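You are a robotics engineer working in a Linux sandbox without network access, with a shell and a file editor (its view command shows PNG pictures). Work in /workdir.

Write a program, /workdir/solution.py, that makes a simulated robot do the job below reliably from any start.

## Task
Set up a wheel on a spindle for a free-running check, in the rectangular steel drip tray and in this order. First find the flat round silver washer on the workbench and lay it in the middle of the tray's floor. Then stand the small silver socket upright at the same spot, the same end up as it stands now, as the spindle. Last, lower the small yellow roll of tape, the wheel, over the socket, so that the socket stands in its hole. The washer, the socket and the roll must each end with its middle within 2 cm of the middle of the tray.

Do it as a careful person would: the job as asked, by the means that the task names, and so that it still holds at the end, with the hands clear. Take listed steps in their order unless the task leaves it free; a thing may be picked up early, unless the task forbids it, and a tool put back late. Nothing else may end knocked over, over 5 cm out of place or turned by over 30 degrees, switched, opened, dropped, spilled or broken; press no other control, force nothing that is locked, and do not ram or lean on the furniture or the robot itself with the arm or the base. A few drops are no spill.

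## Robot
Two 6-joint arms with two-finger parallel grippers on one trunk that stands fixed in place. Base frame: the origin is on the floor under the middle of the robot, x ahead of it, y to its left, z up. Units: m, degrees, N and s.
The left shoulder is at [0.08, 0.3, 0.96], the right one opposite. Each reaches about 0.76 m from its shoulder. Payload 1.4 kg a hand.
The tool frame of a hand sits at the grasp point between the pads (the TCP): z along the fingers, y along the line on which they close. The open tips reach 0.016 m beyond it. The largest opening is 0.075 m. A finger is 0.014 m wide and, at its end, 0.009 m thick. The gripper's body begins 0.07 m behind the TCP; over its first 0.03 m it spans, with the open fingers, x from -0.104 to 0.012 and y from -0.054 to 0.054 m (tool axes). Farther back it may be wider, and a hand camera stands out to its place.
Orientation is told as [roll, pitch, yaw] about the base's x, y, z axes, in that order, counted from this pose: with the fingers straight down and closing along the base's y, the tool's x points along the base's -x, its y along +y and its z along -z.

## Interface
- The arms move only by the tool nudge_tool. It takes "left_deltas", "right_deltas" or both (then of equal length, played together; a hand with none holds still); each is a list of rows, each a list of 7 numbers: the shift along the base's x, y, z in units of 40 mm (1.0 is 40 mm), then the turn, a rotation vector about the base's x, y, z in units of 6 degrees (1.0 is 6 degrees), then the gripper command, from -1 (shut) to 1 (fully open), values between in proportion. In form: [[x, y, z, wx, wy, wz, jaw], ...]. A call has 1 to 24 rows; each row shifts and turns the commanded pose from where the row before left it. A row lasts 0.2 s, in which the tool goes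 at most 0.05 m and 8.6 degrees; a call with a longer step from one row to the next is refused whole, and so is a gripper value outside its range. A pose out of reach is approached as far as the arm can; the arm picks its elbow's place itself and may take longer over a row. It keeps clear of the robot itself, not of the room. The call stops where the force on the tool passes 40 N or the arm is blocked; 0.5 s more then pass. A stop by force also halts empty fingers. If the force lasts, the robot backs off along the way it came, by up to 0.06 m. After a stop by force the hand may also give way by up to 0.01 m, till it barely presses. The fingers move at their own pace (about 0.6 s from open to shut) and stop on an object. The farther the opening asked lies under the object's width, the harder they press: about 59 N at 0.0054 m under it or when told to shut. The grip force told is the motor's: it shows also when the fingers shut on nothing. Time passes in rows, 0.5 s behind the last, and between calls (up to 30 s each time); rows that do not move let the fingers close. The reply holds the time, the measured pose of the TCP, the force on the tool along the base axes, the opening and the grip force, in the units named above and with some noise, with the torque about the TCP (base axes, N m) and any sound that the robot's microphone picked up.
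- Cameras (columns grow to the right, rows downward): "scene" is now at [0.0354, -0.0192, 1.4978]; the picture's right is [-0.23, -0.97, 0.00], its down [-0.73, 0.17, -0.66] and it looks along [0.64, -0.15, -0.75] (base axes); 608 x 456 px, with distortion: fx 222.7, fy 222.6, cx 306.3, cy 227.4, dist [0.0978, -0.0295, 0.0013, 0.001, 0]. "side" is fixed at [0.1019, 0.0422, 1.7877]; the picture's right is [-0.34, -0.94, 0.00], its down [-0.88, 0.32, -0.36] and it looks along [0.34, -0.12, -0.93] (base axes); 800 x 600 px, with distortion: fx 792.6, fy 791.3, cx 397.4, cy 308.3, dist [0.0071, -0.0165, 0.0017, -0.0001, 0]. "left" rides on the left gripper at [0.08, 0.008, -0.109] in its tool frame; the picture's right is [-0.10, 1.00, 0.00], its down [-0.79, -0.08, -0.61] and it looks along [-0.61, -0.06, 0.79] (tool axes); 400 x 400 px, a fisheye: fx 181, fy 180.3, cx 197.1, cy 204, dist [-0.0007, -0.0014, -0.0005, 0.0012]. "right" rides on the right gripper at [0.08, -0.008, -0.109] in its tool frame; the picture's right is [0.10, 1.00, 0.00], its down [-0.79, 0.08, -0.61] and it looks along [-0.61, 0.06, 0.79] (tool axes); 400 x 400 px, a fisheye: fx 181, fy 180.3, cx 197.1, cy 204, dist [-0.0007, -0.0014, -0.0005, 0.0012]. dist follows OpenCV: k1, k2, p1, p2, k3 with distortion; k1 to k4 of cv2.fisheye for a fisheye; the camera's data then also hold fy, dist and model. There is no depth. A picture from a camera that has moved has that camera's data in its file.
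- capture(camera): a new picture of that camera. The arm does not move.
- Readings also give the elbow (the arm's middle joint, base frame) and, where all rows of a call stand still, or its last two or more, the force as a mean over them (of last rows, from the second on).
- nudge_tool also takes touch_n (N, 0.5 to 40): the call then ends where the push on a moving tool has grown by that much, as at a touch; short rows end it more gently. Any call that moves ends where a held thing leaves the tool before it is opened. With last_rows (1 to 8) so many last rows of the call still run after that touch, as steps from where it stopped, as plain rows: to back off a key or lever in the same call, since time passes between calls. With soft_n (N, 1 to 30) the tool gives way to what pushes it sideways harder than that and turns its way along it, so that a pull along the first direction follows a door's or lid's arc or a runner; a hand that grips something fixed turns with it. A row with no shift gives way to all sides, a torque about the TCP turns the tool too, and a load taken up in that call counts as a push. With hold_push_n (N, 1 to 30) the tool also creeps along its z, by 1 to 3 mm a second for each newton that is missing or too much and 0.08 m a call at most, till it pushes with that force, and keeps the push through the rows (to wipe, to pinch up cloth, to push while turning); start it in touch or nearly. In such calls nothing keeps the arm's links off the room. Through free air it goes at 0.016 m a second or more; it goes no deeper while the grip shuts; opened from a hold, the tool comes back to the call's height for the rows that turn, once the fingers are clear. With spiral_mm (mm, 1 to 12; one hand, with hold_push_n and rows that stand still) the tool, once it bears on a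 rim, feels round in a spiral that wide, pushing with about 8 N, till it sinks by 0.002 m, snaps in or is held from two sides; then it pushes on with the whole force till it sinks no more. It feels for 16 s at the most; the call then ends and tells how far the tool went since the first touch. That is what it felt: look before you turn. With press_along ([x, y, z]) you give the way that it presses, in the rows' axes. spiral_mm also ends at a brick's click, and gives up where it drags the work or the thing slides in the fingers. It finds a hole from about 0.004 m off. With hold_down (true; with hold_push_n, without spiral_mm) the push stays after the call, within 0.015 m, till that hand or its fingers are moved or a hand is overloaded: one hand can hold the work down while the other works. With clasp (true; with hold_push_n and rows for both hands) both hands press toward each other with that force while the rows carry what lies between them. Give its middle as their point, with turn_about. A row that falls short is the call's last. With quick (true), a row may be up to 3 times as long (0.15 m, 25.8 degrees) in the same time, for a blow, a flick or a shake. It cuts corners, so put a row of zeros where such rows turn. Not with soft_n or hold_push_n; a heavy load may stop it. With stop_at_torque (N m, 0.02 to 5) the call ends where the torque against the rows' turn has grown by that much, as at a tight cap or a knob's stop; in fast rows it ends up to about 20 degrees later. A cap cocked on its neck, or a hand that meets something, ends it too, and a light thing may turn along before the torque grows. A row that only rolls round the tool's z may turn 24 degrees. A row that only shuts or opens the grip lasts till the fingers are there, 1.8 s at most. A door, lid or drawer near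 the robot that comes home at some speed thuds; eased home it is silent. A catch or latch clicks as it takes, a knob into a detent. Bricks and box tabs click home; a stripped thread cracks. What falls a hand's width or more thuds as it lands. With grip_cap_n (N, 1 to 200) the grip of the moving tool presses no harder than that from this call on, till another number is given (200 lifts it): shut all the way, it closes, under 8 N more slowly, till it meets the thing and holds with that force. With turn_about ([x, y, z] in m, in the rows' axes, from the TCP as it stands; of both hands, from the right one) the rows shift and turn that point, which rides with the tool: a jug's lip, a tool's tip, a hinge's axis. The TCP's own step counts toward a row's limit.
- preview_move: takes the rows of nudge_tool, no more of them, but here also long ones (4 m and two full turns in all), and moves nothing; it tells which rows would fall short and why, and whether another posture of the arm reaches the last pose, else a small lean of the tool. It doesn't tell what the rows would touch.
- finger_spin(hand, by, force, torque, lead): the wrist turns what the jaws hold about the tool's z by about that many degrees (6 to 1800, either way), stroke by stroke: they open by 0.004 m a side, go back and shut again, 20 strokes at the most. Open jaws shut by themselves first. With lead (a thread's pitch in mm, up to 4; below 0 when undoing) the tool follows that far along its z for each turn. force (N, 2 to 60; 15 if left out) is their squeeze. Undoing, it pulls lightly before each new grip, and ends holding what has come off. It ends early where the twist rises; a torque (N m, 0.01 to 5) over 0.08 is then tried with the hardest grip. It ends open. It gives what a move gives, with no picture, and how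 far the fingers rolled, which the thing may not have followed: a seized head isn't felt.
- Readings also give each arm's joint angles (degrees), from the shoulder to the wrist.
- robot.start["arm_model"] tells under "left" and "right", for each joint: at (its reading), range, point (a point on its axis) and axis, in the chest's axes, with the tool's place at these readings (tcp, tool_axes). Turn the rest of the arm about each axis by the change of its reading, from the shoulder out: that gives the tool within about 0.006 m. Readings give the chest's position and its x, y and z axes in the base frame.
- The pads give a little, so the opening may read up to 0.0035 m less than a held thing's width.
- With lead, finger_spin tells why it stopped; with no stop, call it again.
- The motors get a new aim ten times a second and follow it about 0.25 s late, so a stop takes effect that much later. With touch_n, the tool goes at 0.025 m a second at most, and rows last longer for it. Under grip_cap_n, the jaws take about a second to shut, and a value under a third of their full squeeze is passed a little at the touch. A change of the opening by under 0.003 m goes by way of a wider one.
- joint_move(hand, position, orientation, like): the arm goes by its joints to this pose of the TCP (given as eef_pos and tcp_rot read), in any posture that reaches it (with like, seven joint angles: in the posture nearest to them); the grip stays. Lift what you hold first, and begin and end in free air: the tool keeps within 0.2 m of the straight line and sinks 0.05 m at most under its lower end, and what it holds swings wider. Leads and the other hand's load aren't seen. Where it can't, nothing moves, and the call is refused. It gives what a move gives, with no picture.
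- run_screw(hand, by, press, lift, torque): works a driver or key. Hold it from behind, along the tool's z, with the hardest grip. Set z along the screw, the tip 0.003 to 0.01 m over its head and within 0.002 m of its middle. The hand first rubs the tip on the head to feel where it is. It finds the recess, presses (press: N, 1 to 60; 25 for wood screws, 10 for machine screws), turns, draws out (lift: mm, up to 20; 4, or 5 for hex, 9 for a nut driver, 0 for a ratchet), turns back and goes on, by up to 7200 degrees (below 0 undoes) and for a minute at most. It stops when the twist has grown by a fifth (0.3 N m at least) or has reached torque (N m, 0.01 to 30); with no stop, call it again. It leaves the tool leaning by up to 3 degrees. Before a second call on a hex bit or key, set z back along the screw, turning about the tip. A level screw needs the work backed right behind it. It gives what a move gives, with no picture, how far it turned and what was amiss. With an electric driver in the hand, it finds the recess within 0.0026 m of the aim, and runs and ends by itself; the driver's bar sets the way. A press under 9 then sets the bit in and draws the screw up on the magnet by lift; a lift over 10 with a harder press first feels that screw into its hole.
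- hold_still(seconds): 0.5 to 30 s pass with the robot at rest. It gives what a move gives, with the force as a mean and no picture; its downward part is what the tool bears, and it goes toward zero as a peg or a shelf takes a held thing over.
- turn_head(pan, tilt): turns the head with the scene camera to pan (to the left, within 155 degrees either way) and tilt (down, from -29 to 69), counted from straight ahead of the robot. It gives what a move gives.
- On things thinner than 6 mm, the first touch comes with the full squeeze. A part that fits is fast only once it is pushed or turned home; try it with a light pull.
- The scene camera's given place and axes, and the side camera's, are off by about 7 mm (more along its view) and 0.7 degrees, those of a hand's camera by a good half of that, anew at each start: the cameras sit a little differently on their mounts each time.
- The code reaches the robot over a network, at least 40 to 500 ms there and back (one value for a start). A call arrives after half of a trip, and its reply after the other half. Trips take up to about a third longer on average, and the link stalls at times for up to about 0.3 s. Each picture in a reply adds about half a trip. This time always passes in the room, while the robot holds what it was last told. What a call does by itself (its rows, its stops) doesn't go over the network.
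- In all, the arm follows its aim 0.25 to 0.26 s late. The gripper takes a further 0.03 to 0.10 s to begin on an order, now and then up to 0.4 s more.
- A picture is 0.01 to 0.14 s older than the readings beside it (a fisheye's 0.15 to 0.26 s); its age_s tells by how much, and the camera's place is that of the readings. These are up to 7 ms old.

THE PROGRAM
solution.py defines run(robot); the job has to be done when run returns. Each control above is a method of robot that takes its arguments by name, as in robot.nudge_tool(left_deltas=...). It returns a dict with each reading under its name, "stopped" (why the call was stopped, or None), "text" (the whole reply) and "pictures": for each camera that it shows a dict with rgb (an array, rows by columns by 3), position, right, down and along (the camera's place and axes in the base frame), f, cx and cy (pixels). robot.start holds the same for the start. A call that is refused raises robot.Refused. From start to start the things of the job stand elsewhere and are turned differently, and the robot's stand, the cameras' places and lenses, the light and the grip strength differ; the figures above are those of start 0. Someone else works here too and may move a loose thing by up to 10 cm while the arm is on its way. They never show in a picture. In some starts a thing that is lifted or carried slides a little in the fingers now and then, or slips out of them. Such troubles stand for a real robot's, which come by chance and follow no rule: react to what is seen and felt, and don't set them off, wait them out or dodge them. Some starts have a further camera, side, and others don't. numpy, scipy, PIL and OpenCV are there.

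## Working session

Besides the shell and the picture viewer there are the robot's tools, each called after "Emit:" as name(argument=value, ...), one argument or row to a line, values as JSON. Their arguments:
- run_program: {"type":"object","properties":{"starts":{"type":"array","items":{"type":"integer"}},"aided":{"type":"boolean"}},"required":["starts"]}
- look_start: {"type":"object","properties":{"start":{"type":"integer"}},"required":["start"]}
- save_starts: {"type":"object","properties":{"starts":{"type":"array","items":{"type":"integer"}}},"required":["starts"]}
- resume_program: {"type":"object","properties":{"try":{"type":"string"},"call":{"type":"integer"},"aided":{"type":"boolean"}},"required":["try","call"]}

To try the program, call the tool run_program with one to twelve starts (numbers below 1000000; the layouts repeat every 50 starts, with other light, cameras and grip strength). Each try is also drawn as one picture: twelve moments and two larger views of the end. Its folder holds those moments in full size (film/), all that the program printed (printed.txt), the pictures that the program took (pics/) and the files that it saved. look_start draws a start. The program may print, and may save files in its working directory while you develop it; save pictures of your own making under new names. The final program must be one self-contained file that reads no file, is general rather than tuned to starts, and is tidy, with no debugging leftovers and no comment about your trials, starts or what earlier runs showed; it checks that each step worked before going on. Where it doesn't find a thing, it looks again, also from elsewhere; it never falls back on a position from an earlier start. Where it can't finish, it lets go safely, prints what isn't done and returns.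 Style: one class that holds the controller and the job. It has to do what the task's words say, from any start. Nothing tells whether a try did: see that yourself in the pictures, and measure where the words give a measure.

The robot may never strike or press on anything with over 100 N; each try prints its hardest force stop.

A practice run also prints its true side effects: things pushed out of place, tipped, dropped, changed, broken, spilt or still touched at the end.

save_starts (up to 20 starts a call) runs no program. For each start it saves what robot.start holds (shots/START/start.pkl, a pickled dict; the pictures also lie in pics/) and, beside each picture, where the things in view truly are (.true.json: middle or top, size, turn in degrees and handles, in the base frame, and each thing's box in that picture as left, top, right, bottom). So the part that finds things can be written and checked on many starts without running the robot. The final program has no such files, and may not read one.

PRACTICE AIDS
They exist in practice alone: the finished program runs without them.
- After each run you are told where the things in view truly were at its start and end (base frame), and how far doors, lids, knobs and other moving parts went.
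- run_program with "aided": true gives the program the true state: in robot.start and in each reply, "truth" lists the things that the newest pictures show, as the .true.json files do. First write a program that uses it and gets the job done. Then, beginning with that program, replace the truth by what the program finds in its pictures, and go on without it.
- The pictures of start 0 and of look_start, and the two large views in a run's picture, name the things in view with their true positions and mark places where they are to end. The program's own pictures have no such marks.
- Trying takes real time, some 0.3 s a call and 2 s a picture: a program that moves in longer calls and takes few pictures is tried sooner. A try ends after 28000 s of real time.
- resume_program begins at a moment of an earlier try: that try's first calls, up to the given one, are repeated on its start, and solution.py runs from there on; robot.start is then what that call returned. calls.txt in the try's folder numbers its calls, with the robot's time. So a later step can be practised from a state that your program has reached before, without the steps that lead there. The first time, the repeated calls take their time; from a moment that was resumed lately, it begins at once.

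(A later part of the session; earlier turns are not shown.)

```bash
cd /workdir; ls; wc -l s_geo.py s_vis.py s_job.py dbg.py; cat mk.sh; cat s_geo.py
```

```text
bl.py
bm.py
bn.pkl
bn.py
dbg.py
ev.py
ev0.pkl
ev1.pkl
ev2.py
ew.py
ew2.py
ex.py
fo.py
fp.py
fp0.pkl
fp1.pkl
fq.py
fr.py
fr2.py
fv.py
geo.py
hd.py
hv.py
kin.py
le.py
lf.py
lg.sh
lg2.py
lg3.py
lg4.py
lib.py
ly.py
mk.sh
mont.py
old
ov.py
p1.py
p2.py
p3.py
p4.py
pics
pl.py
rg.py
rs.py
runs
s_geo.py
s_job.py
s_vis.py
sc.py
shots
sk.py
sm.py
sol.py
solution.py
start0
summ.py
sv.py
t5.py
t6.py
t7.py
t8.py
t9.py
tf.py
v
x_drop.py
x_lay.py
x_top.py
x_up.py
x_wash.py
zz.py
  170 s_geo.py
  385 s_vis.py
  649 s_job.py
   87 dbg.py
 1291 total
cat s_geo.py s_vis.py s_job.py > sol.py; cat sol.py dbg.py $@ > solution.py; python3 -c "import solution"
"""Stacks a washer, a socket and a roll of tape in the middle of the drip tray.

The scene camera gives a rough map of the bench. The hand cameras then measure each part, and
the tray serves them as a landmark that corrects the arms' readings. A part's pose is its
`middle` and the direction `up` of its own top. Lengths are in metres and angles in radians.
"""
from types import SimpleNamespace

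import cv2
import numpy as np
from scipy.spatial.transform import Rotation

UP = np.array([0.0, 0.0, 1.0])

# The work. Parts are listed in the order in which they go into the tray. The fingers open `spare`
# wider than a part and pinch it `grip` over its middle, to within `aim` and with `squeeze` newtons.
# It is set down with a tilt of about `slant` at most, within `leeway` of its place.
PARTS = {
    "washer": SimpleNamespace(radius=0.012, bore=0.0065, height=0.0025, spare=0.014, grip=0.001, aim=0.0025,
                              squeeze=10, slant=0.25, leeway=0.009),
    "socket": SimpleNamespace(radius=0.009, bore=0.0062, height=0.028, spare=0.02, grip=-0.005, aim=0.005,
                              squeeze=30, slant=0.07, leeway=0.009),
    "tape": SimpleNamespace(radius=0.031, bore=0.0175, height=0.019, spare=0.013, grip=-0.004, aim=0.004,
                            squeeze=30, slant=0.05, leeway=0.012),
}
SOCKET_WAIST = (-0.01, -0.002)
TRAY_HALF, TRAY_CORNER, TRAY_HEIGHT, TRAY_FLOOR = np.array([0.14, 0.10]), 0.015, 0.05, 0.004
BENCH_Z, HOVER, CLUTTER_HEIGHT = 0.85, 0.08, 0.125
CELL = 0.005
MAP_X, MAP_Y = np.arange(0.25, 0.95, CELL), np.arange(-0.7, 0.7, CELL)

# The robot. Shapes are in the tool frame, with a finger's y counted from its pad.
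SHOULDERS = {"left": np.array([0.06, 0.3, 0.96]), "right": np.array([0.06, -0.3, 0.96])}
UPPER_ARM, FOREARM, WRIST, LONGEST_STRETCH, ELBOW_STRAIGHT = 0.264, 0.2523, 0.074, 0.505, 0.24
JOINT_LIMITS = [1.45, 1.2, 1.9]  # of the wrist's three joints
JOINT_FRICTION = np.radians([0.14, 0.7, 0.45, 0.33, 0.15, 0.1])
CREEP = 0.0015  # how far a hand slides forward as it presses down
FINGERS_DOWN = np.diag([-1.0, 1.0, -1.0])
FULL_OPENING, PINCH = 0.075, np.array([0.004, 0, 0.015])
FINGER_END = np.array([(0.007, 0, 0.016), (-0.007, 0, 0.016)])
FINGER_EDGES = [[(0.0025, 0, 0.0158), (-0.0165, 0, 0.0038)], [(0.0055, 0.0035, 0.0133), (0.0055, 0.0072, -0.0082)],
                [(0.0045, 0.001, 0.0168), (0.0045, 0.002, 0.0168)]]
FINGER_HULLS = [[(0.0045, 0, 0.017), (0.0045, 0.003, 0.017), (0.0055, 0.0072, -0.008), (-0.0165, 0, 0.0038), (-0.05, 0, -0.03)],
                [(0.0055, 0.0072, -0.008), (0.0055, 0.026, -0.055), (0.0055, 0.022, -0.07), (-0.09, 0, -0.07), (-0.05, 0, -0.03)]]
BODY_HULL = [(x, y, z) for x in (0.012, -0.1) for y in (-0.048, 0.048) for z in (-0.067, -0.09)]
FINGER_BALLS = [(0, 0.004, 0.009, 0.008), (0, 0.005, -0.008, 0.008), (-0.003, 0.009, -0.03, 0.01), (-0.005, 0.015, -0.052, 0.012),
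                (-0.02, 0.004, -0.006, 0.006), (-0.04, 0.005, -0.028, 0.007), (-0.065, 0.006, -0.052, 0.008)]
BODY_BALLS = [(x, y, -0.085, 0.018) for x in (-0.004, -0.046, -0.088) for y in (-0.04, 0, 0.04)] + [(-0.044, 0, -0.14, 0.04)]
CAMERA_BALLS = [(0.02, 0, -0.112, 0.011), (0.04, 0, -0.112, 0.011), (0.06, 0, -0.112, 0.011), (0.087, 0, -0.118, 0.021)]
LEANS, SWIVELS = np.radians(np.arange(-32, 61, 4)), np.radians(np.arange(-110, 111, 10))
HEAD_POSES = [(0, 55), (-20, 50), (20, 50)]


# ---------------------------------------------------------------- geometry

def turn(rotvec):
    return Rotation.from_rotvec(np.reshape(rotvec, (-1, 3))).as_matrix().reshape(np.shape(rotvec) + (3,))


def rotvec_of(matrix):
    return Rotation.from_matrix(matrix).as_rotvec()


def yaw_matrix(angle):
    return turn(np.asarray(angle, float)[..., None] * UP)


def bearing(v):
    return np.arctan2(v[..., 1], v[..., 0])


def level_distance(a, b):
    return np.linalg.norm((a - b)[..., :2], axis=-1)


def unit(v):
    return v / (np.linalg.norm(v, axis=-1, keepdims=True) + 1e-12)


def dot(a, b):
    return (a * b).sum(-1)


def grid(*axes):
    return np.stack(np.meshgrid(*axes, indexing="ij"), -1).reshape(-1, len(axes))


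def ring(radius, height, count, first=0, last=360):
    """Points on a level circle, or on its arc between two angles in degrees."""
    angles = np.radians(first + (np.arange(count) + 0.5) * (last - first) / count)
    return np.c_[radius * np.cos(angles), radius * np.sin(angles), np.full(count, height)]


def disc(centre, radius, step=0.0015):
    """Points that fill a level circle."""
    offsets = np.arange(-radius, radius + step, step)
    points = centre + grid(offsets, offsets, [0])
    return points[level_distance(points, centre) <= radius]


def frame(up, toward):
    """Axes whose z is `up` and whose x points as nearly as it can along `toward`."""
    x = unit(toward - dot(toward, up)[..., None] * up)
    return np.stack([x, np.cross(up, x), up + 0 * x], -1)


def tool_axes(heading, lean):
    """Fingers that close along a level line and point forward of straight down by `lean`."""
    return yaw_matrix(heading) @ turn(np.asarray(lean)[..., None] * [0, -1, 0]) @ FINGERS_DOWN


def grip_position(name, middle, axes):
    """Where the TCP is when the fingers hold a resting part. They take it higher up where the camera would meet the bench."""
    tcp = middle + PARTS[name].grip * UP - axes @ PINCH
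    camera_height = (tcp + axes @ CAMERA_BALLS[-1][:3])[..., 2:] - BENCH_Z
    return tcp + np.clip(0.022 - camera_height, 0, max(-PARTS[name].grip, 0)) * UP


def half_height(name, up):
    """How far a part reaches above and below its middle."""
    return abs(up[2]) * PARTS[name].height / 2 + np.hypot(*up[:2]) * PARTS[name].radius


def seated(up):
    """A part's `up` in the tool frame, once the pads have squared it by its ends or by its side."""
    return unit(up * ([0, 1, 0] if abs(up[1]) > 0.7 else [1, 0, 1]))


def span(name, up):
    """How wide a part is between the pads, given its `up` in the tool frame."""
    return PARTS[name].height if abs(up[1]) > 0.7 else 2 * PARTS[name].radius


def is_lying(up):
    return up[2] < 0.5


def earlier_parts(name):
    return list(PARTS)[:list(PARTS).index(name)]


def arm_joints(hand, tcp, axes):
    """The six joint angles for a tool pose, and the distance from shoulder to wrist."""
    x, y, z = np.moveaxis(axes, -1, 0)
    cross_point = tcp - 0.1664 * z - 0.044 * x - SHOULDERS[hand]
    outward = unit(cross_point * [1, 1, 0])
    sideways = np.cross(UP, outward)
    link = unit(z - dot(z, sideways)[..., None] * sideways)
    wrist = cross_point - WRIST * link
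    ahead, above = dot(wrist, outward) - 0.02, wrist[..., 2]
    stretch = np.hypot(ahead, above)
    bend = np.arccos(np.clip((stretch ** 2 - UPPER_ARM ** 2 - FOREARM ** 2) / (2 * UPPER_ARM * FOREARM), -0.999, 0.999))
    shoulder = np.arctan2(ahead, above) - np.arctan2(FOREARM * np.sin(bend), UPPER_ARM + FOREARM * np.cos(bend))
    elbow = bend + ELBOW_STRAIGHT
    pitch = np.arctan2(-link[..., 2], dot(link, outward)) + np.pi / 2 - shoulder - elbow
    hinge = np.cross(link, sideways)
    roll = np.arctan2(dot(hinge, y), -dot(hinge, x))
    return np.stack([bearing(cross_point), shoulder, elbow, pitch, np.arcsin(dot(z, sideways)), roll], -1), stretch


def hand_balls(opening):
    """Balls (x, y, z, radius) that cover the hand, those of its camera last."""
    fingers = [(x, side * (opening / 2 + y), z, r) for side in (-1, 1) for x, y, z, r in FINGER_BALLS]
    return np.array(fingers + BODY_BALLS + CAMERA_BALLS)


def map_value(layer, points):
    rows = np.clip(np.round((points[..., 0] - MAP_X[0]) / CELL).astype(int), 0, len(MAP_X) - 1)
    cols = np.clip(np.round((points[..., 1] - MAP_Y[0]) / CELL).astype(int), 0, len(MAP_Y) - 1)
    return layer[rows, cols]
```

```bash
cd /workdir; sed -n 1,420p s_job.py
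```

```text
# ---------------------------------------------------------------- the controller and the job

class WheelJob:
    """Works in rounds, each of which picks or puts one part. A setback ends its round with a RuntimeError."""

    ROUNDS = 60
    RELAY_COST = 7.0

    def __init__(self, robot):
        self.robot = robot
        self.readings = robot.start
        self.arms = {hand: self.new_arm(hand) for hand in SHOULDERS}
        self.tray = self.bench = self.room = self.held = None
        self.parts, self.last_seen = {}, {}
        self.ruled_out = {name: [] for name in PARTS}
        self.failed_grips = []
        self.survey_due = True
        self.surveys = 0

    def new_arm(self, hand):
        """What is known of an arm: its camera's mount, the errors of its readings and the play left in its joints."""
        tcp, axes = self.reading(hand)
        view = make_view(self.robot.start["pictures"][hand])
        return SimpleNamespace(lens=(view["position"] - tcp) @ axes, lens_axes=view["axes"] @ axes, lens_support=0.0,
                               bias=np.zeros(3), twist=np.eye(3), corrected_at=None, slack=np.zeros(6),
                               opening=FULL_OPENING, parked=False)

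    # ---- moving

    def reading(self, hand):
        turned = Rotation.from_euler("xyz", self.readings[f"{hand}_tcp_rot"], degrees=True)
        return np.array(self.readings[f"{hand}_eef_pos"]), turned.as_matrix() @ FINGERS_DOWN

    def pose(self, hand):
        tcp, axes = self.reading(hand)
        return tcp + self.arms[hand].bias, axes @ self.arms[hand].twist

    def width(self, hand):
        return self.readings[f"{hand}_grip_width"]

    def play(self, hand, rows, **options):
        """Run rows of shift and turn."""
        arm = self.arms[hand]
        arm.parked = False
        jaw = 2 * arm.opening / FULL_OPENING - 1
        deltas = [[*(row[:3] / 0.04).tolist(), *(np.degrees(row[3:]) / 6).tolist(), jaw] for row in rows]
        for first in range(0, len(deltas), 24):
            self.readings = self.robot.nudge_tool(**{f"{hand}_deltas": deltas[first:first + 24]}, **options)
            if self.readings["stopped"]:
                arm.slack = np.zeros(6)
                raise RuntimeError(f"the {hand} arm {self.readings['stopped']}")

    def set_opening(self, hand, opening, squeeze=200):
        self.arms[hand].opening = opening
        self.play(hand, [np.zeros(6)], grip_cap_n=squeeze)

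    def within_reach(self, hand, target, axes):
        """The pose, drawn toward the shoulder and leant forward as far as the arm's length and the wrist's bend require."""
        arm, outward = self.arms[hand], unit((target - SHOULDERS[hand]) * [1, 1, 0])
        for _ in range(6):
            angles, stretch = arm_joints(hand, target - arm.bias, axes @ arm.twist.T)
            target = target - max(stretch - LONGEST_STRETCH, 0) * outward
            axes = turn(0.5 * max(angles[3] - JOINT_LIMITS[0], 0) * np.cross(outward, UP)) @ axes
        return target, axes

    def step(self, hand, target, axes):
        """One straight move. Its first row takes up the joints' friction, so that the others take effect in full."""
        arm, (tcp, now) = self.arms[hand], self.reading(hand)
        target, axes = self.within_reach(hand, target, axes)
        change = np.r_[target - arm.bias - tcp, rotvec_of(axes @ arm.twist.T @ now.T)]
        trials = np.vstack([np.zeros(6), change, 1e-4 * np.eye(6)])
        angles = arm_joints(hand, tcp + trials[:, :3], turn(trials[:, 3:]) @ now)[0]
        wanted, jacobian = angles[1] - angles[0], (angles[2:] - angles[0]).T / 1e-4
        take_up = np.tanh(np.abs(wanted) / 0.003) * (np.sign(wanted) * JOINT_FRICTION - arm.slack)
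        lead = np.linalg.lstsq(jacobian, take_up, rcond=1e-3)[0].clip(-0.025, 0.025)
        count = int(max(np.linalg.norm(change[:3]) / 0.03, np.linalg.norm(change[3:]) / 0.12)) + 1
        self.play(hand, [lead, *[change / count] * count, np.zeros(6)])
        made = arm_joints(hand, *self.reading(hand))[0] - angles[0]
        arm.slack = np.clip(arm.slack + take_up + wanted - made, -JOINT_FRICTION, JOINT_FRICTION)

    def move(self, hand, target, axes, within=0.002):
        """Move through free air, and correct until the pose is reached."""
        target, axes = self.within_reach(hand, target, axes)
        pressed = 0.0
        for _ in range(5):
            tcp, now = self.pose(hand)
            if np.linalg.norm((target - tcp) * [1, 1, 0.4]) < within and np.linalg.norm(rotvec_of(axes @ now.T)) < 6 * within:
                return
            self.step(hand, target, axes)
            shortfall = np.linalg.norm(target - self.pose(hand)[0])
            pressed = pressed + shortfall if shortfall > np.linalg.norm(target - tcp) / 2 else 0.0
            if pressed > 0.022:
                raise RuntimeError(f"the {hand} hand did not get where it was sent")

    def sink(self, hand, target, axes, beyond):
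        """Go down in short steps, to `beyond` under the target at most. Returns whether something holds the hand up."""
        pressed = 0.0
        while True:
            height = self.pose(hand)[0][2] - target[2]
            if pressed > (0.007 if height < 0.004 else 0.011):
                self.play(hand, [np.r_[(pressed - 0.003) * UP, 0, 0, 0]])
                return True
            if height + beyond < 0.001:
                return False
            stride = min(np.clip(height / 2, 0.003, 0.009), max(height + beyond, 0.002))
            if pressed:
                self.lift(hand, -stride)
            else:
                self.step(hand, target + (height - stride) * UP, axes)
            shortfall = stride - (height - (self.pose(hand)[0][2] - target[2]))
            pressed = pressed + shortfall if shortfall > stride / 2 else 0.0

    def lift(self, hand, height):
        tcp, axes = self.pose(hand)
        self.step(hand, tcp + height * UP, axes)

    def rise(self, hand):
        """Go straight up until the fingers, and what they hold, are well over the tray's rim."""
        height = BENCH_Z + HOVER + 0.023 - self.pose(hand)[0][2]
        if height > 0.012:
            self.lift(hand, height)

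    def park(self, hand):
        """Swing an arm out to the side, clear of the work and of the head's view."""
        if not self.arms[hand].parked:
            self.rise(hand)
            heading = np.sign(SHOULDERS[hand][1]) * 0.95
            self.step(hand, SHOULDERS[hand] + yaw_matrix(heading) @ [0.33, 0, 0.03], tool_axes(heading, 0.35))
            self.arms[hand].parked = True

    def travel(self, hand, target, axes):
        for other in SHOULDERS:
            if other != hand:
                self.park(other)
        self.rise(hand)
        self.move(hand, target, axes, 0.005)

    # ---- the lie of the land

    def wall_distance(self, points):
        """Level distance to the tray's wall, negative inside."""
        over = np.abs((points - self.tray.centre) @ self.tray.rotation)[..., :2] - TRAY_HALF
        return np.linalg.norm(np.maximum(over, 0), axis=-1) + np.minimum(over.max(-1), 0)

    def on_ground(self, points):
        return points * [1, 1, 0] + (BENCH_Z + TRAY_FLOOR * (self.wall_distance(points) < 0))[..., None] * UP

    def resting(self, name, points, up):
        """Where a part's middle is when it rests at these points."""
        height = np.full(np.shape(points)[:-1], half_height(name, up))
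        if name == "socket" and "washer" in self.parts:
            height += PARTS["washer"].height * (level_distance(points, self.parts["washer"].middle) < PARTS["washer"].radius)
        return self.on_ground(points) + height[..., None] * UP

    def possible(self, name, points):
        """Those of the points where a part may yet be found."""
        walls = self.wall_distance(points)
        on_bench = map_value(distance_to(self.bench), points) < PARTS[name].radius + 0.025
        points = points[(np.abs(walls) > 0.006) & (on_bench | (walls < 0.08))]
        for other, part in self.parts.items():
            if other != name and self.wall_distance(part.middle) > 0:
                points = points[level_distance(points, part.middle) > PARTS[other].radius + 0.006]
        for point in self.ruled_out[name]:
            points = points[level_distance(points, point) > 0.02]
        return points

    def goal(self, name):
        """Where a part belongs: on the last part stacked in the tray, a little toward the tray's middle."""
        below = [self.parts[other].middle for other in earlier_parts(name) if self.in_place(other)]
        away = (below[-1] - self.tray.centre) * [1, 1, 0] if below else np.zeros(3)
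        return self.resting(name, self.tray.centre + away - unit(away) * min(np.linalg.norm(away) / 3, 0.003), UP)

    def in_place(self, name):
        part = self.parts.get(name)
        if part is None or not part.sure or is_lying(part.up):
            return False
        goal = self.goal(name)
        return (level_distance(part.middle, goal) < PARTS[name].leeway and level_distance(part.middle, self.tray.centre) < 0.018
                and part.middle[2] < goal[2] + 0.008)

    # ---- looking with the head

    def survey(self):
        """Find the tray, the bare bench and the missing parts with the scene camera, each time from another head pose."""
        for hand in SHOULDERS:
            self.park(hand)
        pan, tilt = HEAD_POSES[self.surveys % len(HEAD_POSES)]
        self.surveys += 1
        self.robot.turn_head(pan=pan, tilt=tilt)
        view = make_view(self.robot.capture(camera="scene")["pictures"]["scene"])
        fit = search_tray(view)
        if fit.support < 0.7:
            raise RuntimeError("the tray is not to be seen")
        rotation = yaw_matrix(bearing(fit.rotation[:, 0]))
        righted = rotation @ fit.rotation.T
        centre = view["position"] + righted @ (fit.centre - view["position"])
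        lift = (BENCH_Z - centre[2]) * UP
        view = dict(view, position=view["position"] + lift, axes=view["axes"] @ righted.T)
        self.move_tray(centre + lift, rotation)
        self.bench = bare_bench(view, self.tray)
        for name in reversed(PARTS):
            if name not in self.parts and not (self.held and self.held.name == name):
                self.guess(name, self.likeliest_place(view, name))
        bodies = [tray_body(self.tray, 0.015)] + [part_body(name, p.middle, p.up, 0.015) for name, p in self.parts.items()]
        self.room = distance_to(clutter(hide(view, bodies), self.bench))
        self.survey_due = False

    def move_tray(self, centre, rotation):
        """Take over the tray's new pose, for the parts in it too."""
        if self.tray:
            if rotation[:, 0] @ self.tray.rotation[:, 0] < 0:
                rotation = rotation * [-1, -1, 1]
            for part in self.parts.values():
                if self.wall_distance(part.middle) < 0:
                    part.middle = centre + rotation @ self.tray.rotation.T @ (part.middle - self.tray.centre)
        self.tray = SimpleNamespace(centre=centre, rotation=rotation)

    def guess(self, name, point):
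        if point is not None:
            self.parts[name] = SimpleNamespace(middle=self.resting(name, point, UP), up=UP, sure=False,
                                               sighted=None, top_hints=np.zeros(3))

    def rule_out(self, name):
        self.ruled_out[name].append(self.parts.pop(name).middle)

    def likeliest_place(self, view, name):
        """The place on the bare bench or in the tray that looks most like the part, or None."""
        places = grid(np.arange(0.28, 0.86, 0.003), np.arange(-0.65, 0.65, 0.003), [BENCH_Z])
        places = self.on_ground(self.possible(name, places))
        scores = shade_scores(view, name, places)
        best = best_apart(scores, places, 8, 0.03)
        bare = [map_value(self.bench, places[i] + ring(PARTS[name].radius + 0.035, 0, 16)).mean() for i in best]
        merits = scores[best] + 0.3 * np.maximum(bare, 0.5 * (self.wall_distance(places[best]) < 0.08))
        if name in self.last_seen:
            merits -= 0.5 * level_distance(places[best], self.last_seen[name])
        return places[best[merits.argmax()]] if merits.max() > 0.8 else None

    def unsearched_place(self, name):
        """Of the places where no hand has looked for a part yet, the nearest to where it was last seen, or None."""
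        places = self.tray.centre + grid(np.arange(-0.25, 0.26, 0.05), np.arange(-0.6, 0.61, 0.05), [0])
        reach = np.min([level_distance(places, shoulder) for shoulder in SHOULDERS.values()], 0)
        walls = self.wall_distance(places)
        places = places[(reach < 0.6) & ((walls < -0.07) | (walls > 0.04) & map_value(self.bench, places))]
        for point in self.ruled_out[name]:
            places = places[level_distance(places, point) > 0.11]
        return min(places, key=lambda place: level_distance(place, self.last_seen.get(name, self.tray.centre)), default=None)

    # ---- looking with a hand

    def hand_view(self, hand, view):
        """The picture as taken from the hand's corrected pose, without the hand itself."""
        arm, (tcp, axes) = self.arms[hand], self.pose(hand)
        view = dict(view, position=tcp + axes @ arm.lens, axes=arm.lens_axes @ axes.T)
        return hide(view, hand_bodies(tcp, axes, self.width(hand)))

    def look(self, hand, touching=False):
        """Take a picture with a hand. The fingers in it place the camera; the tray, and a touch of the ground, place the hand."""
        arm = self.arms[hand]
        picture = make_view(self.robot.capture(camera=hand)["pictures"][hand])
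        if arm.lens_support < 0.75 and not self.held:
            fit = fit_fingers(dict(picture, position=arm.lens, axes=arm.lens_axes), self.width(hand))
            if fit.support > max(arm.lens_support, 0.45):
                arm.lens, arm.lens_support = arm.lens - fit.centre, fit.support
        tray_seen = self.correct_by_tray(hand, hide(self.hand_view(hand, picture), self.held_bodies()))
        if touching:
            self.correct_by_touch(hand)
        height_doubt = 0.0004 if touching else 0.001 if tray_seen else 0.007
        return dict(self.hand_view(hand, picture), hand=hand, tray_seen=tray_seen, doubt=height_doubt)

    def correct_by_tray(self, hand, view):
        """Returns whether the view shows the tray. The readings' errors change most as the base and the wrist swing."""
        arm, (tcp, axes) = self.arms[hand], self.pose(hand)
        if view["position"][2] < BENCH_Z + TRAY_HEIGHT + 0.025:
            return False
        joints = arm_joints(hand, *self.reading(hand))[0]
        swung = np.inf if arm.corrected_at is None else np.abs((joints - arm.corrected_at) * [1, 0.3, 0.3, 0.3, 1, 1]).max()
        spread = np.minimum(np.array([0.002] * 3 + [0.008] * 3) * (1 + 5 * swung), [0.012, 0.012, 0.006] + [0.06] * 3)
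        fit = track_tray(view, self.tray, tcp, spread)
        if fit.support < 0.65 or fit.shown < 0.3:
            return False
        righted = self.tray.rotation @ fit.rotation.T
        arm.bias = arm.bias + self.tray.centre + righted @ (tcp - fit.centre) - tcp
        arm.twist, arm.corrected_at = self.reading(hand)[1].T @ righted @ axes, joints
        return True

    def correct_by_touch(self, hand):
        tcp, axes = self.pose(hand)
        height = (FINGER_END @ axes[2]).min() + tcp[2] - self.on_ground(tcp)[2]
        if abs(height) > 0.012:
            self.survey_due = True
            raise RuntimeError(f"the {hand} hand met something on its way down")
        self.arms[hand].bias = self.arms[hand].bias - height * UP

    def level(self, hand):
        """Learn how the hand truly lies from a look at the whole tray."""
        toward = self.tray.centre - SHOULDERS[hand]
        heading, reach = bearing(toward), min(np.hypot(*toward[:2]) - 0.03, 0.48)
        for swivel in (0, 0.4, -0.4):
            self.travel(hand, SHOULDERS[hand] + yaw_matrix(heading) @ [reach, 0, 0.01], tool_axes(heading + swivel, 0.42))
            if self.look(hand)["tray_seen"]:
                return
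        self.survey_due = True
        raise RuntimeError("the tray is not where it was")

    def wall_hides(self, view, name, middle):
        line = np.linspace(view["position"], middle - PARTS[name].height / 4 * UP, 80)
        return ((np.abs(self.wall_distance(line)) < 0.005) & (line[:, 2] < BENCH_Z + TRAY_HEIGHT)).any()

    def without_others(self, view, name):
        """The view without what is held, what stands before the part, and a silver part that might be mistaken for it."""
        eye, middle = view["position"], self.parts[name].middle
        bodies = self.held_bodies()
        for other, part in self.parts.items():
            in_front = level_distance(part.middle, eye) < level_distance(middle, eye) - 0.02
            if in_front or {name, other} == {"washer", "socket"} and not self.in_place("socket"):
                bodies.append(part_body(other, part.middle, part.up, 0.003))
        return hide(view, bodies)

    def find(self, view, name, points, attitudes):
        """The best fit of a part that rests at one of these points. The first attitude is the likeliest."""
        scales = np.array([1.0] if view["tray_seen"] else [0.84, 0.92, 1, 1.08, 1.16])[:, None, None]

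        def fit_for(ups):
            middles = view["position"] + scales * (self.resting(name, points, ups[0]) - view["position"])
            return fit_part(view, name, middles.reshape(-1, 3), ups)

        return likeliest_fit(map(fit_for, attitudes))

    def locate(self, view, name, fit, planes):
        """Put a part where a fit shows it. It rests on the ground, so what its height is off by is the hand's error."""
        part, arm, axis = self.parts[name], self.arms[view["hand"]], fit.rotation[:, 2]
        part.up = UP
        if is_lying(axis):
            part.top_hints = socket_top(view, fit) + part.top_hints * (level_distance(fit.centre, part.middle) < 0.03)
            part.up = unit(axis * [1, 1, 0]) * np.copysign(1, axis @ part.top_hints)
        rest = self.resting(name, fit.centre, part.up)
        middle = on_ray(view, fit, planes + [(UP, rest, view["doubt"])])
        error = (middle - rest) * UP
        arm.bias, part.middle, part.sighted = arm.bias - error, middle - error, part.sighted - error
        self.last_seen[name] = part.middle

    def sight(self, view, name, within):
        """Look for a part within that distance of where it is expected, and then farther off. Returns whether it is seen."""
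        part, view = self.parts[name], self.without_others(view, name)
        near, attitudes = disc(part.middle, within), [UPRIGHT, LEANING, LYING] if name == "socket" else [UPRIGHT]
        fit = self.find(view, name, near, attitudes)
        if fit.quality < 0.45:
            wider = self.find(view, name, np.vstack([near, self.possible(name, disc(part.middle, 0.13, 0.002))]), attitudes)
            fit = wider if wider.quality > max(fit.quality + 0.1, 0.41) else fit
        if fit.quality < (0.28 if within < 0.02 else 0.35):
            return False
        part.sighted, part.sure = np.array([view["position"], fit.centre]), True
        self.locate(view, name, fit, [])
        return True

    def follow(self, view, name):
        """Measure a part from nearer by, crossing this line of sight with the first. Returns whether it is still there."""
        part, view = self.parts[name], self.without_others(view, name)
        if self.wall_hides(view, name, part.middle):
            return True
        sight_axes = frame(unit(view["position"] - part.middle), UP).T
        windows = [grid(across, across, range(-18, 19, 6)) / 1000 for across in (range(-4, 5), range(-11, 12))]
        fit = likeliest_fit(fit_part(view, name, part.middle + shifts @ sight_axes, [part.up]) for shifts in windows)
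        if fit.quality < 0.28:
            return False
        eye, seen = part.sighted
        self.locate(view, name, fit, [(frame(unit(eye - seen), UP)[:, 0], seen, 0.002)])
        return True

    def held_pose(self):
        tcp, axes = self.pose(self.held.hand)
        return tcp + axes @ self.held.offset, axes @ self.held.up

    def held_bodies(self):
        return [part_body(self.held.name, *self.held_pose(), 0.003)] if self.held else []

    def holding(self):
        return self.width(self.held.hand) > self.arms[self.held.hand].opening + 0.003

    def check_hold(self, view):
        """Make sure that the part is still in the fingers. The roll has to pass over the socket, so see how it sits there."""
        held, (tcp, axes) = self.held, self.pose(self.held.hand)
        if not self.holding():
            raise RuntimeError(f"the {held.name} is not in the fingers")
        gripped = tcp + axes @ held.gripped
        if held.name == "tape" and not self.wall_hides(view, held.name, gripped):
            slides = np.arange(-0.018, 0.0181, 0.002)
            fit = fit_part(view, held.name, gripped + grid(slides, [0], slides) @ axes.T, [axes @ held.up])
            if fit.quality > 0.42:
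                ray = unit(fit.centre - view["position"])
                doubt = 0.002 + np.linalg.norm(np.cross(fit.centre - gripped, ray))
                held.offset = (on_ray(view, fit, [(ray, gripped, doubt)]) - tcp) @ axes * [1, 0, 1]

    # ---- planning

    def pose_costs(self, hand, name, middles, swivels, width):
        """The cost of holding a part at each of these middles, for each lean and each swivel off the line from the shoulder."""
        axes = tool_axes(bearing(middles - SHOULDERS[hand])[:, None, None] + swivels + 0 * LEANS[:, None], LEANS[:, None])
        tcp = grip_position(name, middles[:, None, None], axes)
        balls = hand_balls(width + PARTS[name].spare)
        points = tcp[..., None, :] + balls[:, :3] @ np.swapaxes(axes, -1, -2)
        heights = points[..., 2] - BENCH_Z
        gaps = np.hypot(self.wall_distance(points), np.maximum(heights - TRAY_HEIGHT, 0))
        gaps[..., -1] = np.minimum(gaps[..., -1], heights[..., -1] + 0.008)
        for other, part in self.parts.items():
            if other not in (name, "washer"):
                beside = np.maximum(level_distance(points, part.middle) - PARTS[other].radius, 0)
                gaps = np.minimum(gaps, np.hypot(beside, np.maximum(heights - PARTS[other].height, 0)))
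        gap = (gaps - balls[:, 3]).min(-1)
        room = (np.hypot(map_value(self.room, points), np.maximum(heights - CLUTTER_HEIGHT, 0)) - balls[:, 3]).min(-1)
        angles, stretch = arm_joints(hand, tcp + 0.03 * UP - self.arms[hand].bias, axes @ self.arms[hand].twist.T)
        costs = ((np.maximum(0.025 - gap, 0) / 0.007) ** 2 + (np.clip(0.02 - room, 0, 0.03) / 0.017) ** 2
                 + (np.maximum(stretch - 0.457, 0) / 0.02) ** 2 + (np.maximum(stretch - LONGEST_STRETCH, 0) / 0.002) ** 2
                 + (swivels / 0.7) ** 2 + ((LEANS[:, None] - 0.38) / 0.35) ** 2)
        costs[(gap < 0.002) | (stretch > LONGEST_STRETCH + 0.02) | (np.abs(angles[..., 3:]) > JOINT_LIMITS).any(-1)] = np.inf
        return costs

    def grips(self, name):
```

```bash
cd /workdir; sed -n 420,660p s_job.py; cat dbg.py; cat x_top.py
```

```text
    def grips(self, name):
        """The ways to take a part, each with its cost and the part's `up` in the tool frame. Those that failed cost more."""
        if self.held:
            yield SimpleNamespace(cost=0.0, hand=self.held.hand, axes=None, up=self.held.up)
            return
        part = self.parts[name]
        for hand, shoulder in SHOULDERS.items():
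            outward = bearing(part.middle - shoulder)
            square_to_part = bearing(ring(1, 0, 4, -45, 315) @ yaw_matrix(outward - bearing(part.up)))
            for swivels in square_to_part[:, None] if is_lying(part.up) else [SWIVELS]:
                width = span(name, part.up @ yaw_matrix(outward + swivels[0]))
                for lean, costs in zip(LEANS, self.pose_costs(hand, name, part.middle[None], swivels, width)[0]):
                    axes = tool_axes(outward + swivels, lean)
                    costs = costs + sum(3 * ((axes * failed).sum((1, 2)) > 2.95) for failed in self.failed_grips)
                    best = axes[costs.argmin()]
                    yield SimpleNamespace(cost=costs.min(), hand=hand, axes=best, up=part.up @ best)

    def free_places(self, name):
        """Places on the bare bench where a part may be set down for a while."""
        places = grid(np.arange(0.3, 0.7, 0.03), np.arange(-0.45, 0.45, 0.03), [BENCH_Z])
        places = places[map_value(distance_to(~self.bench), places) > PARTS[name].radius + 0.02]
        for other, part in self.parts.items():
            if other != name:
                places = places[level_distance(places, part.middle) > 0.08]
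        return self.resting(name, places, UP)

    def route(self, name, into_tray):
        """How to take a part and where to put it.

        It goes straight into the tray if that is easy, else to a place from which either hand can take it on.
        A lying socket is stood up by leaning the hand, after it has been laid in a direction that allows for that.
        """
        grips = [grip for grip in self.grips(name) if np.isfinite(grip.cost)]
        goal, best = self.goal(name)[None], SimpleNamespace(cost=np.inf)
        for stops in (goal, np.vstack([goal, self.free_places(name)])):
            costs = {hand: self.pose_costs(hand, name, stops, SWIVELS, 2 * PARTS[name].radius) for hand in SHOULDERS}
            by_lean = np.array([each.min(-1) for each in costs.values()])
            onward = np.minimum((by_lean + by_lean[:, :1]).min((0, 2)), 100) + self.RELAY_COST
            onward[0] = 0 if into_tray else np.inf
            for grip in grips:
                ups = tool_axes(0 * LEANS, LEANS) @ grip.up
                tilts = np.arccos(np.clip(ups[:, 2], -1, 1))
                standing = np.where(tilts < min(4 * PARTS[name].slant, 0.5), (tilts / PARTS[name].slant) ** 2, np.inf)
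                after = (standing + onward[:, None])[..., None] + 0 * SWIVELS
                for lean in np.flatnonzero(np.abs(ups[:, 2]) < 0.04):
                    pointing = bearing(yaw_matrix(SWIVELS) @ ups[lean])
                    after[1:, lean] = by_lean[:, 1:, :1].min(0) + (pointing / 0.7) ** 2 + 6 * self.RELAY_COST
                total = grip.cost + costs[grip.hand] + after
                if total.min() < best.cost:
                    stop, lean, swivel = np.unravel_index(total.argmin(), total.shape)
                    heading = bearing(stops[stop] - SHOULDERS[grip.hand]) + SWIVELS[swivel]
                    best = SimpleNamespace(cost=total.min(), hand=grip.hand, pick_axes=grip.axes, into_tray=stop == 0,
                                           place=stops[stop], put_axes=tool_axes(heading, LEANS[lean]))
            if best.cost < self.RELAY_COST:
                break
        if np.isinf(best.cost):
            if not self.held:
                self.rule_out(name)
            raise RuntimeError(f"there is no way to move the {name} from where it seems to be")
        return best

    # ---- picking and putting

    def pick(self, name, route):
        hand, axes, part = route.hand, route.pick_axes, self.parts[name]
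        planned = SimpleNamespace(**vars(part))

        def over(height):
            return grip_position(name, part.middle, axes) + height * UP

        def measure(touching=False):
            if not self.follow(self.look(hand, touching), name):
                raise RuntimeError(f"the {name} is no longer where it was")

        width = span(name, part.up @ axes)
        self.set_opening(hand, width + PARTS[name].spare)
        self.travel(hand, over(HOVER), axes)
        view = self.look(hand)
        if name != "tape" and "tape" in self.parts and level_distance(self.parts["tape"].middle, part.middle) < 0.12:
            self.sight(view, "tape", 0.04)
        if not self.sight(view, name, 0.04):
            self.rule_out(name)
            raise RuntimeError(f"the {name} is not where it was expected")
        if level_distance(part.middle, planned.middle) > 0.018 or part.up @ planned.up < 0.98 or self.in_place(name) and not planned.sure:
            return
        self.failed_grips.append(axes)
        clear = half_height(name, part.up) - PARTS[name].grip + 0.012
        to_ground = name == "washer" or is_lying(part.up)
        self.move(hand, over(clear + 0.005), axes, 0.003)
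        measure()
        for _ in range(4):
            self.move(hand, over(clear), axes)
            touching = self.sink(hand, over(0), axes, 0.012 * to_ground) and to_ground
            measure(touching)
            across, along, height = np.abs((over(0) - self.pose(hand)[0]) @ frame(UP, axes[:, 1]))
            if across < 0.005 and along < PARTS[name].aim and (touching if to_ground else height < 0.005):
                break
            self.lift(hand, clear)
        else:
            raise RuntimeError(f"the fingers did not come down around the {name}")
        tcp, now = self.pose(hand)
        offset = (self.parts.pop(name).middle - tcp) @ now * [1, 0, 1]
        self.held = SimpleNamespace(name=name, hand=hand, gripped=offset, offset=offset, up=seated(part.up @ now))
        self.set_opening(hand, width - 0.011, PARTS[name].squeeze)
        if abs(self.width(hand) + 0.001 - width) > 0.003:
            self.release()
            raise RuntimeError(f"the fingers missed the {name}")
        self.failed_grips, self.ruled_out[name] = [], []
        self.rise(hand)
        self.check_hold(self.look(hand))

    def put(self, route):
        name, hand, axes, place = self.held.name, route.hand, route.put_axes, route.place
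        below = earlier_parts(name) if route.into_tray else []

        def over(height):
            return self.resting(name, place, axes @ self.held.up) + height * UP - axes @ self.held.offset

        def miss():
            return self.held_pose()[0] - self.resting(name, place, axes @ self.held.up)

        self.travel(hand, over(HOVER), axes)
        view = self.look(hand)
        self.check_hold(view)
        if route.into_tray:
            if not view["tray_seen"]:
                self.survey_due = True
                raise RuntimeError("the tray is not where it was")
            if below and self.sight(view, below[-1], 0.015) and not self.in_place(below[-1]):
                raise RuntimeError(f"the {below[-1]} has left its place")
            place = self.goal(name)
        clear = PARTS["socket"].height + 0.02 if "socket" in below else min(PARTS[name].height + 0.012, 0.026)
        self.move(hand, over(clear), axes, 0.003)
        self.check_hold(self.look(hand))
        for allowed in (0.004, 0.005, 0.007):
            self.move(hand, over(clear), axes)
            if name == "washer":
                self.sink(hand, over(0.001), axes, 0)
            elif not self.sink(hand, over(0) - CREEP * np.cross(axes[:, 1], UP), axes, 0.014):
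                raise RuntimeError(f"the {name} did not meet the ground")
            if miss()[2] > 0.024:
                raise RuntimeError(f"the {name} came down on something else")
            if np.hypot(*miss()[:2]) < allowed or not route.into_tray:
                break
            clear = miss()[2] + 0.01
            self.lift(hand, 0.01)
        else:
            raise RuntimeError(f"the {name} keeps coming down off its place")
        view = self.release()
        if "socket" in below:
            socket = self.parts["socket"]
            socket.sure = self.find(view, "socket", disc(socket.middle, 0.01), [UPRIGHT]).quality > 0.3

    def release(self):
        """Open the fingers, lift them and see where the part is. Returns that view."""
        name, hand, width = self.held.name, self.held.hand, span(self.held.name, self.held.up)
        self.guess(name, self.held_pose()[0])
        self.held = None
        self.set_opening(hand, width + PARTS[name].spare)
        self.rise(hand)
        view = self.look(hand)
        if not self.sight(view, name, 0.015):
            del self.parts[name]
        return view

    # ---- the job

    def next_part(self):
        """The part to move now, and whether it is due in the tray. Later parts that are in the way go first."""
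        due = next(name for name in PARTS if not self.in_place(name))
        in_the_way = [name for name in PARTS if due in earlier_parts(name) and name in self.parts
                      and level_distance(self.parts[name].middle, self.tray.centre) < PARTS[name].radius + 0.04]
        name = self.held.name if self.held else in_the_way[-1] if in_the_way else due
        return name, name == due and not in_the_way

    def work(self):
        """One round."""
        if self.held and not self.holding():
            self.release()
        if self.survey_due:
            return self.survey()
        name, into_tray = self.next_part()
        if not self.held and name not in self.parts:
            self.survey()
            if name not in self.parts:
                self.guess(name, self.unsearched_place(name))
            if name not in self.parts:
                self.ruled_out[name].clear()
                raise RuntimeError(f"the {name} is not to be seen")
        route = self.route(name, into_tray)
        if self.held:
            self.put(route)
        elif self.arms[route.hand].corrected_at is None:
            self.level(route.hand)
        else:
            self.pick(name, route)

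    def put_aside(self):
        if self.held and self.holding():
            self.put(self.route(self.held.name, False))

    def let_go(self):
        """Lower what is still held until it rests on something, and open the fingers."""
        if self.held:
            tcp, axes = self.pose(self.held.hand)
            self.sink(self.held.hand, self.on_ground(tcp) + 0.02 * UP, axes, 0.014)
            self.release()

    def attempt(self, action, *arguments):
        try:
            action(*arguments)
        except (RuntimeError, self.robot.Refused) as setback:
            print(f"Setback: {setback}.")
            self.readings = self.robot.hold_still(seconds=1)

    def run(self):
        for _ in range(self.ROUNDS):
            if all(map(self.in_place, PARTS)):
                break
            self.attempt(self.work)
        self.attempt(self.put_aside)
        self.attempt(self.let_go)
        for hand in SHOULDERS:
            self.attempt(self.park, hand)
        left = [name for name in PARTS if not self.in_place(name)]
        print(f"Not done. Not in place: {', '.join(left)}." if left else "The wheel is on its spindle.")


def run(robot):
    WheelJob(robot).run()


# ================= development layer =================
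import pickle as _pk, traceback as _tb, copy as _cp
np.set_printoptions(precision=1,suppress=True,linewidth=220,sign=' ',floatmode='fixed')
_TN={'washer':'washer','socket':'socket','tape':'insulating tape'}
class _Rob:
    def __init__(s,r): s.r=r; s.start=r.start; s.Refused=r.Refused; s.truth=None; s.shots=[]; s.job=None; s.n=0; s.last={}
    def __getattr__(s,k):
        f=getattr(s.r,k)
        def g(**a):
            s.n+=1; r=f(**a)
            if k=='capture':
                s.truth=r.get('truth')
                for t in s.truth or []: s.last[t['name']]=t
                s.shots.append(dict(cam=a['camera'],pic=r['pictures'][a['camera']],st={k:v for k,v in s.job.readings.items() if k not in('pictures','truth','arm_model')},truth=s.truth,call=s.n,tag=s.job.tag,before=s.job.snap()))
            elif 'sound' in r.get('text',''): print('   SOUND',[l for l in r['text'].split('\n') if 'sound' in l])
            return r
        return g
class Dbg(WheelJob):
    ROUNDS=26
    tag=''
    def snap(s): return _cp.deepcopy(dict(arms=s.arms,tray=s.tray,parts=s.parts,held=s.held,ruled_out=s.ruled_out))
    def say(s,*a): _log.append(' '.join(map(str,(f"[{s.robot.n:3d}]",)+a)))
    def terr(s,name,mid):
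        t=[t for t in s.robot.truth or [] if t['name']==_TN[name]]; tr=s.robot.last.get('drip tray')
        if not t or tr is None or mid is None: return ''
        t=t[0]; a=np.radians(tr['yaw']); b=bearing(s.tray.rotation[:,0]); d=(b-a+np.pi/2)%np.pi-np.pi/2
        p=yaw_matrix(d)@(np.array(t['centre'])-[*tr.get('top',tr.get('centre'))[:2],.85])+s.tray.centre
        return f"err {(mid-p)*1e3} tilt {t.get('tilt')}"
    def lying(s,p): return f'LYING {np.degrees(bearing(p.up)):.0f} ({p.top_hints@p.up:.2f})' if is_lying(p.up) else ''
    def survey(s):
        s.tag='survey'; super().survey(); s.say('survey tray',s.tray.centre*1e3,np.degrees(bearing(s.tray.rotation[:,0])).round(1))
        for n,p in s.parts.items():
            if not p.sure: s.say('   ',n,p.middle*1e3,s.terr(n,p.middle))
    def look(s,h,touching=False):
        b=s.arms[h].bias[2]; _last['track_tray']=None
        v=super().look(h,touching); a=s.arms[h]; s.robot.shots[-1]['after']=s.snap(); s.robot.shots[-1]['doubt']=v['doubt']; f=_last.get('track_tray')
        s.say(f'#{len(s.robot.shots)-1}',h[0],s.pose(h)[0]*1e3,'b',a.bias*1e3,'tw',np.degrees(rotvec_of(a.twist)),f'w {s.width(h)*1e3:.1f}',f'tray {f.support:.2f} {f.shown:.2f}' if f else '',f'TOUCH {(a.bias[2]-b)*1e3:.1f}' if touching else ''); return v
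    def sight(s,v,n,within):
        _q.clear(); r=super().sight(v,n,within); p=s.parts[n]
        s.say(f'    {n} r{within} q',' '.join(f'{x:.2f}' for x in _q),'' if r else 'NONE',p.middle*1e3,s.lying(p),s.terr(n,p.middle)); return r
    def follow(s,v,n):
        _q.clear(); r=super().follow(v,n); p=s.parts[n]
        s.say(f'    {n} follow q',' '.join(f'{x:.2f}' for x in _q),'' if r else 'NONE',p.middle*1e3,s.lying(p),s.terr(n,p.middle)); return r
    def check_hold(s,v):
        _q.clear(); super().check_hold(v)
        s.say(f'    held q',' '.join(f'{x:.2f}' for x in _q),'off',s.held.offset[::2]*1e3,s.terr(s.held.name,s.held_pose()[0]))
    def route(s,n,t):
        r=super().route(n,t)
        hl=lambda A:'-' if A is None else f'{np.degrees(bearing(np.cross(A[:,1],UP))):.0f}/{np.degrees(np.arctan2(-A[2,0],-A[2,2])):.0f}'
        s.say(f'route {n} {r.hand} cost {r.cost:.1f} head/lean {hl(r.pick_axes)} {hl(r.put_axes)}','tray' if r.into_tray else f'RELAY {r.place*1e3}'); return r
    def step(s,h,t,A):
        p=s.pose(h)[0]; super().step(h,t,A); q,Q=s.pose(h)
        _steps.append((s.robot.n,h,t-p,q-t,rotvec_of(Q@A.T),s.readings[h+'_contact_force'],s.tag))
    def sink(s,h,t,A,b):
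        k=len(_steps); r=super().sink(h,t,A,b); s.say(f'  sink {r} at',(s.pose(h)[0]-t)*1e3,'short',np.array([x[3][2] for x in _steps[k:]])*1e3); return r
    def play(s,h,rows,**o):
        b=s.reading(h)
        try: super().play(h,rows,**o)
        finally: _plays.append((s.robot.n,h,np.array(rows),b,s.reading(h),s.readings[h+'_contact_force'],s.readings[h+'_torque'],s.readings['stopped'],s.tag))
    def set_opening(s,h,o,q=200):
        super().set_opening(h,o,q)
        if q<200: s.say(f'  shut: w {s.width(h)*1e3:.1f} F {s.readings[h+"_gripper_force"]}')
    def pick(s,n,*a): s.tag='pick '+n; super().pick(n,*a)
    def put(s,*a):
        s.tag='put '+s.held.name; super().put(*a); s.say('  put done q',' '.join(f'{x:.2f}' for x in _q))
    def level(s,h): s.tag='level'; super().level(h)
_log=[]; _print=print; _said=[]
def print(*a):
    t=' '.join(map(str,a)); _log.append(t)
    if _said.count(t)<2: _print(t)
    _said.append(t)
_last={}; _steps=[]; _plays=[]; _q=[]
def _wrap(n):
    f=globals()[n]
    def g(*a,**k):
        _last[n]=f(*a,**k)
        if n=='fit_part': _q.append(_last[n].quality)
        return _last[n]
    globals()[n]=g
for _n in('track_tray','fit_part'): _wrap(_n)
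def run(robot):
    r=_Rob(robot); j=Dbg(r); r.job=j
    try: j.run()
    except Exception: print(_tb.format_exc())
    finally: open('log.txt','w').write('\n'.join(_log)); _pk.dump(dict(shots=r.shots,steps=_steps,plays=_plays),open('shots.pkl','wb'))
class Exp(Dbg):
    ROUNDS=30
    done=False
    def put(s,route):
        n,h=s.held.name,s.held.hand
        if n=='socket' and route.into_tray and not s.done:
            s.done=True
            rng=np.random.default_rng(int(s.tray.centre[0]*1e5))
            A=route.put_axes; goal=route.place-A@s.held.offset
            s.travel(h,goal+HOVER*UP,A); s.look(h)
            a=rng.uniform(0,2*np.pi); d=np.array([np.cos(a),np.sin(a),0])
            s.move(h,goal+0.012*d+rng.uniform(.015,.05)*UP,A)
            o=s.arms[h].opening; s.set_opening(h,0.03); s.set_opening(h,o)
            print('dropped',n,np.degrees(a).round()); return
        super().put(route)
Dbg=Exp
```

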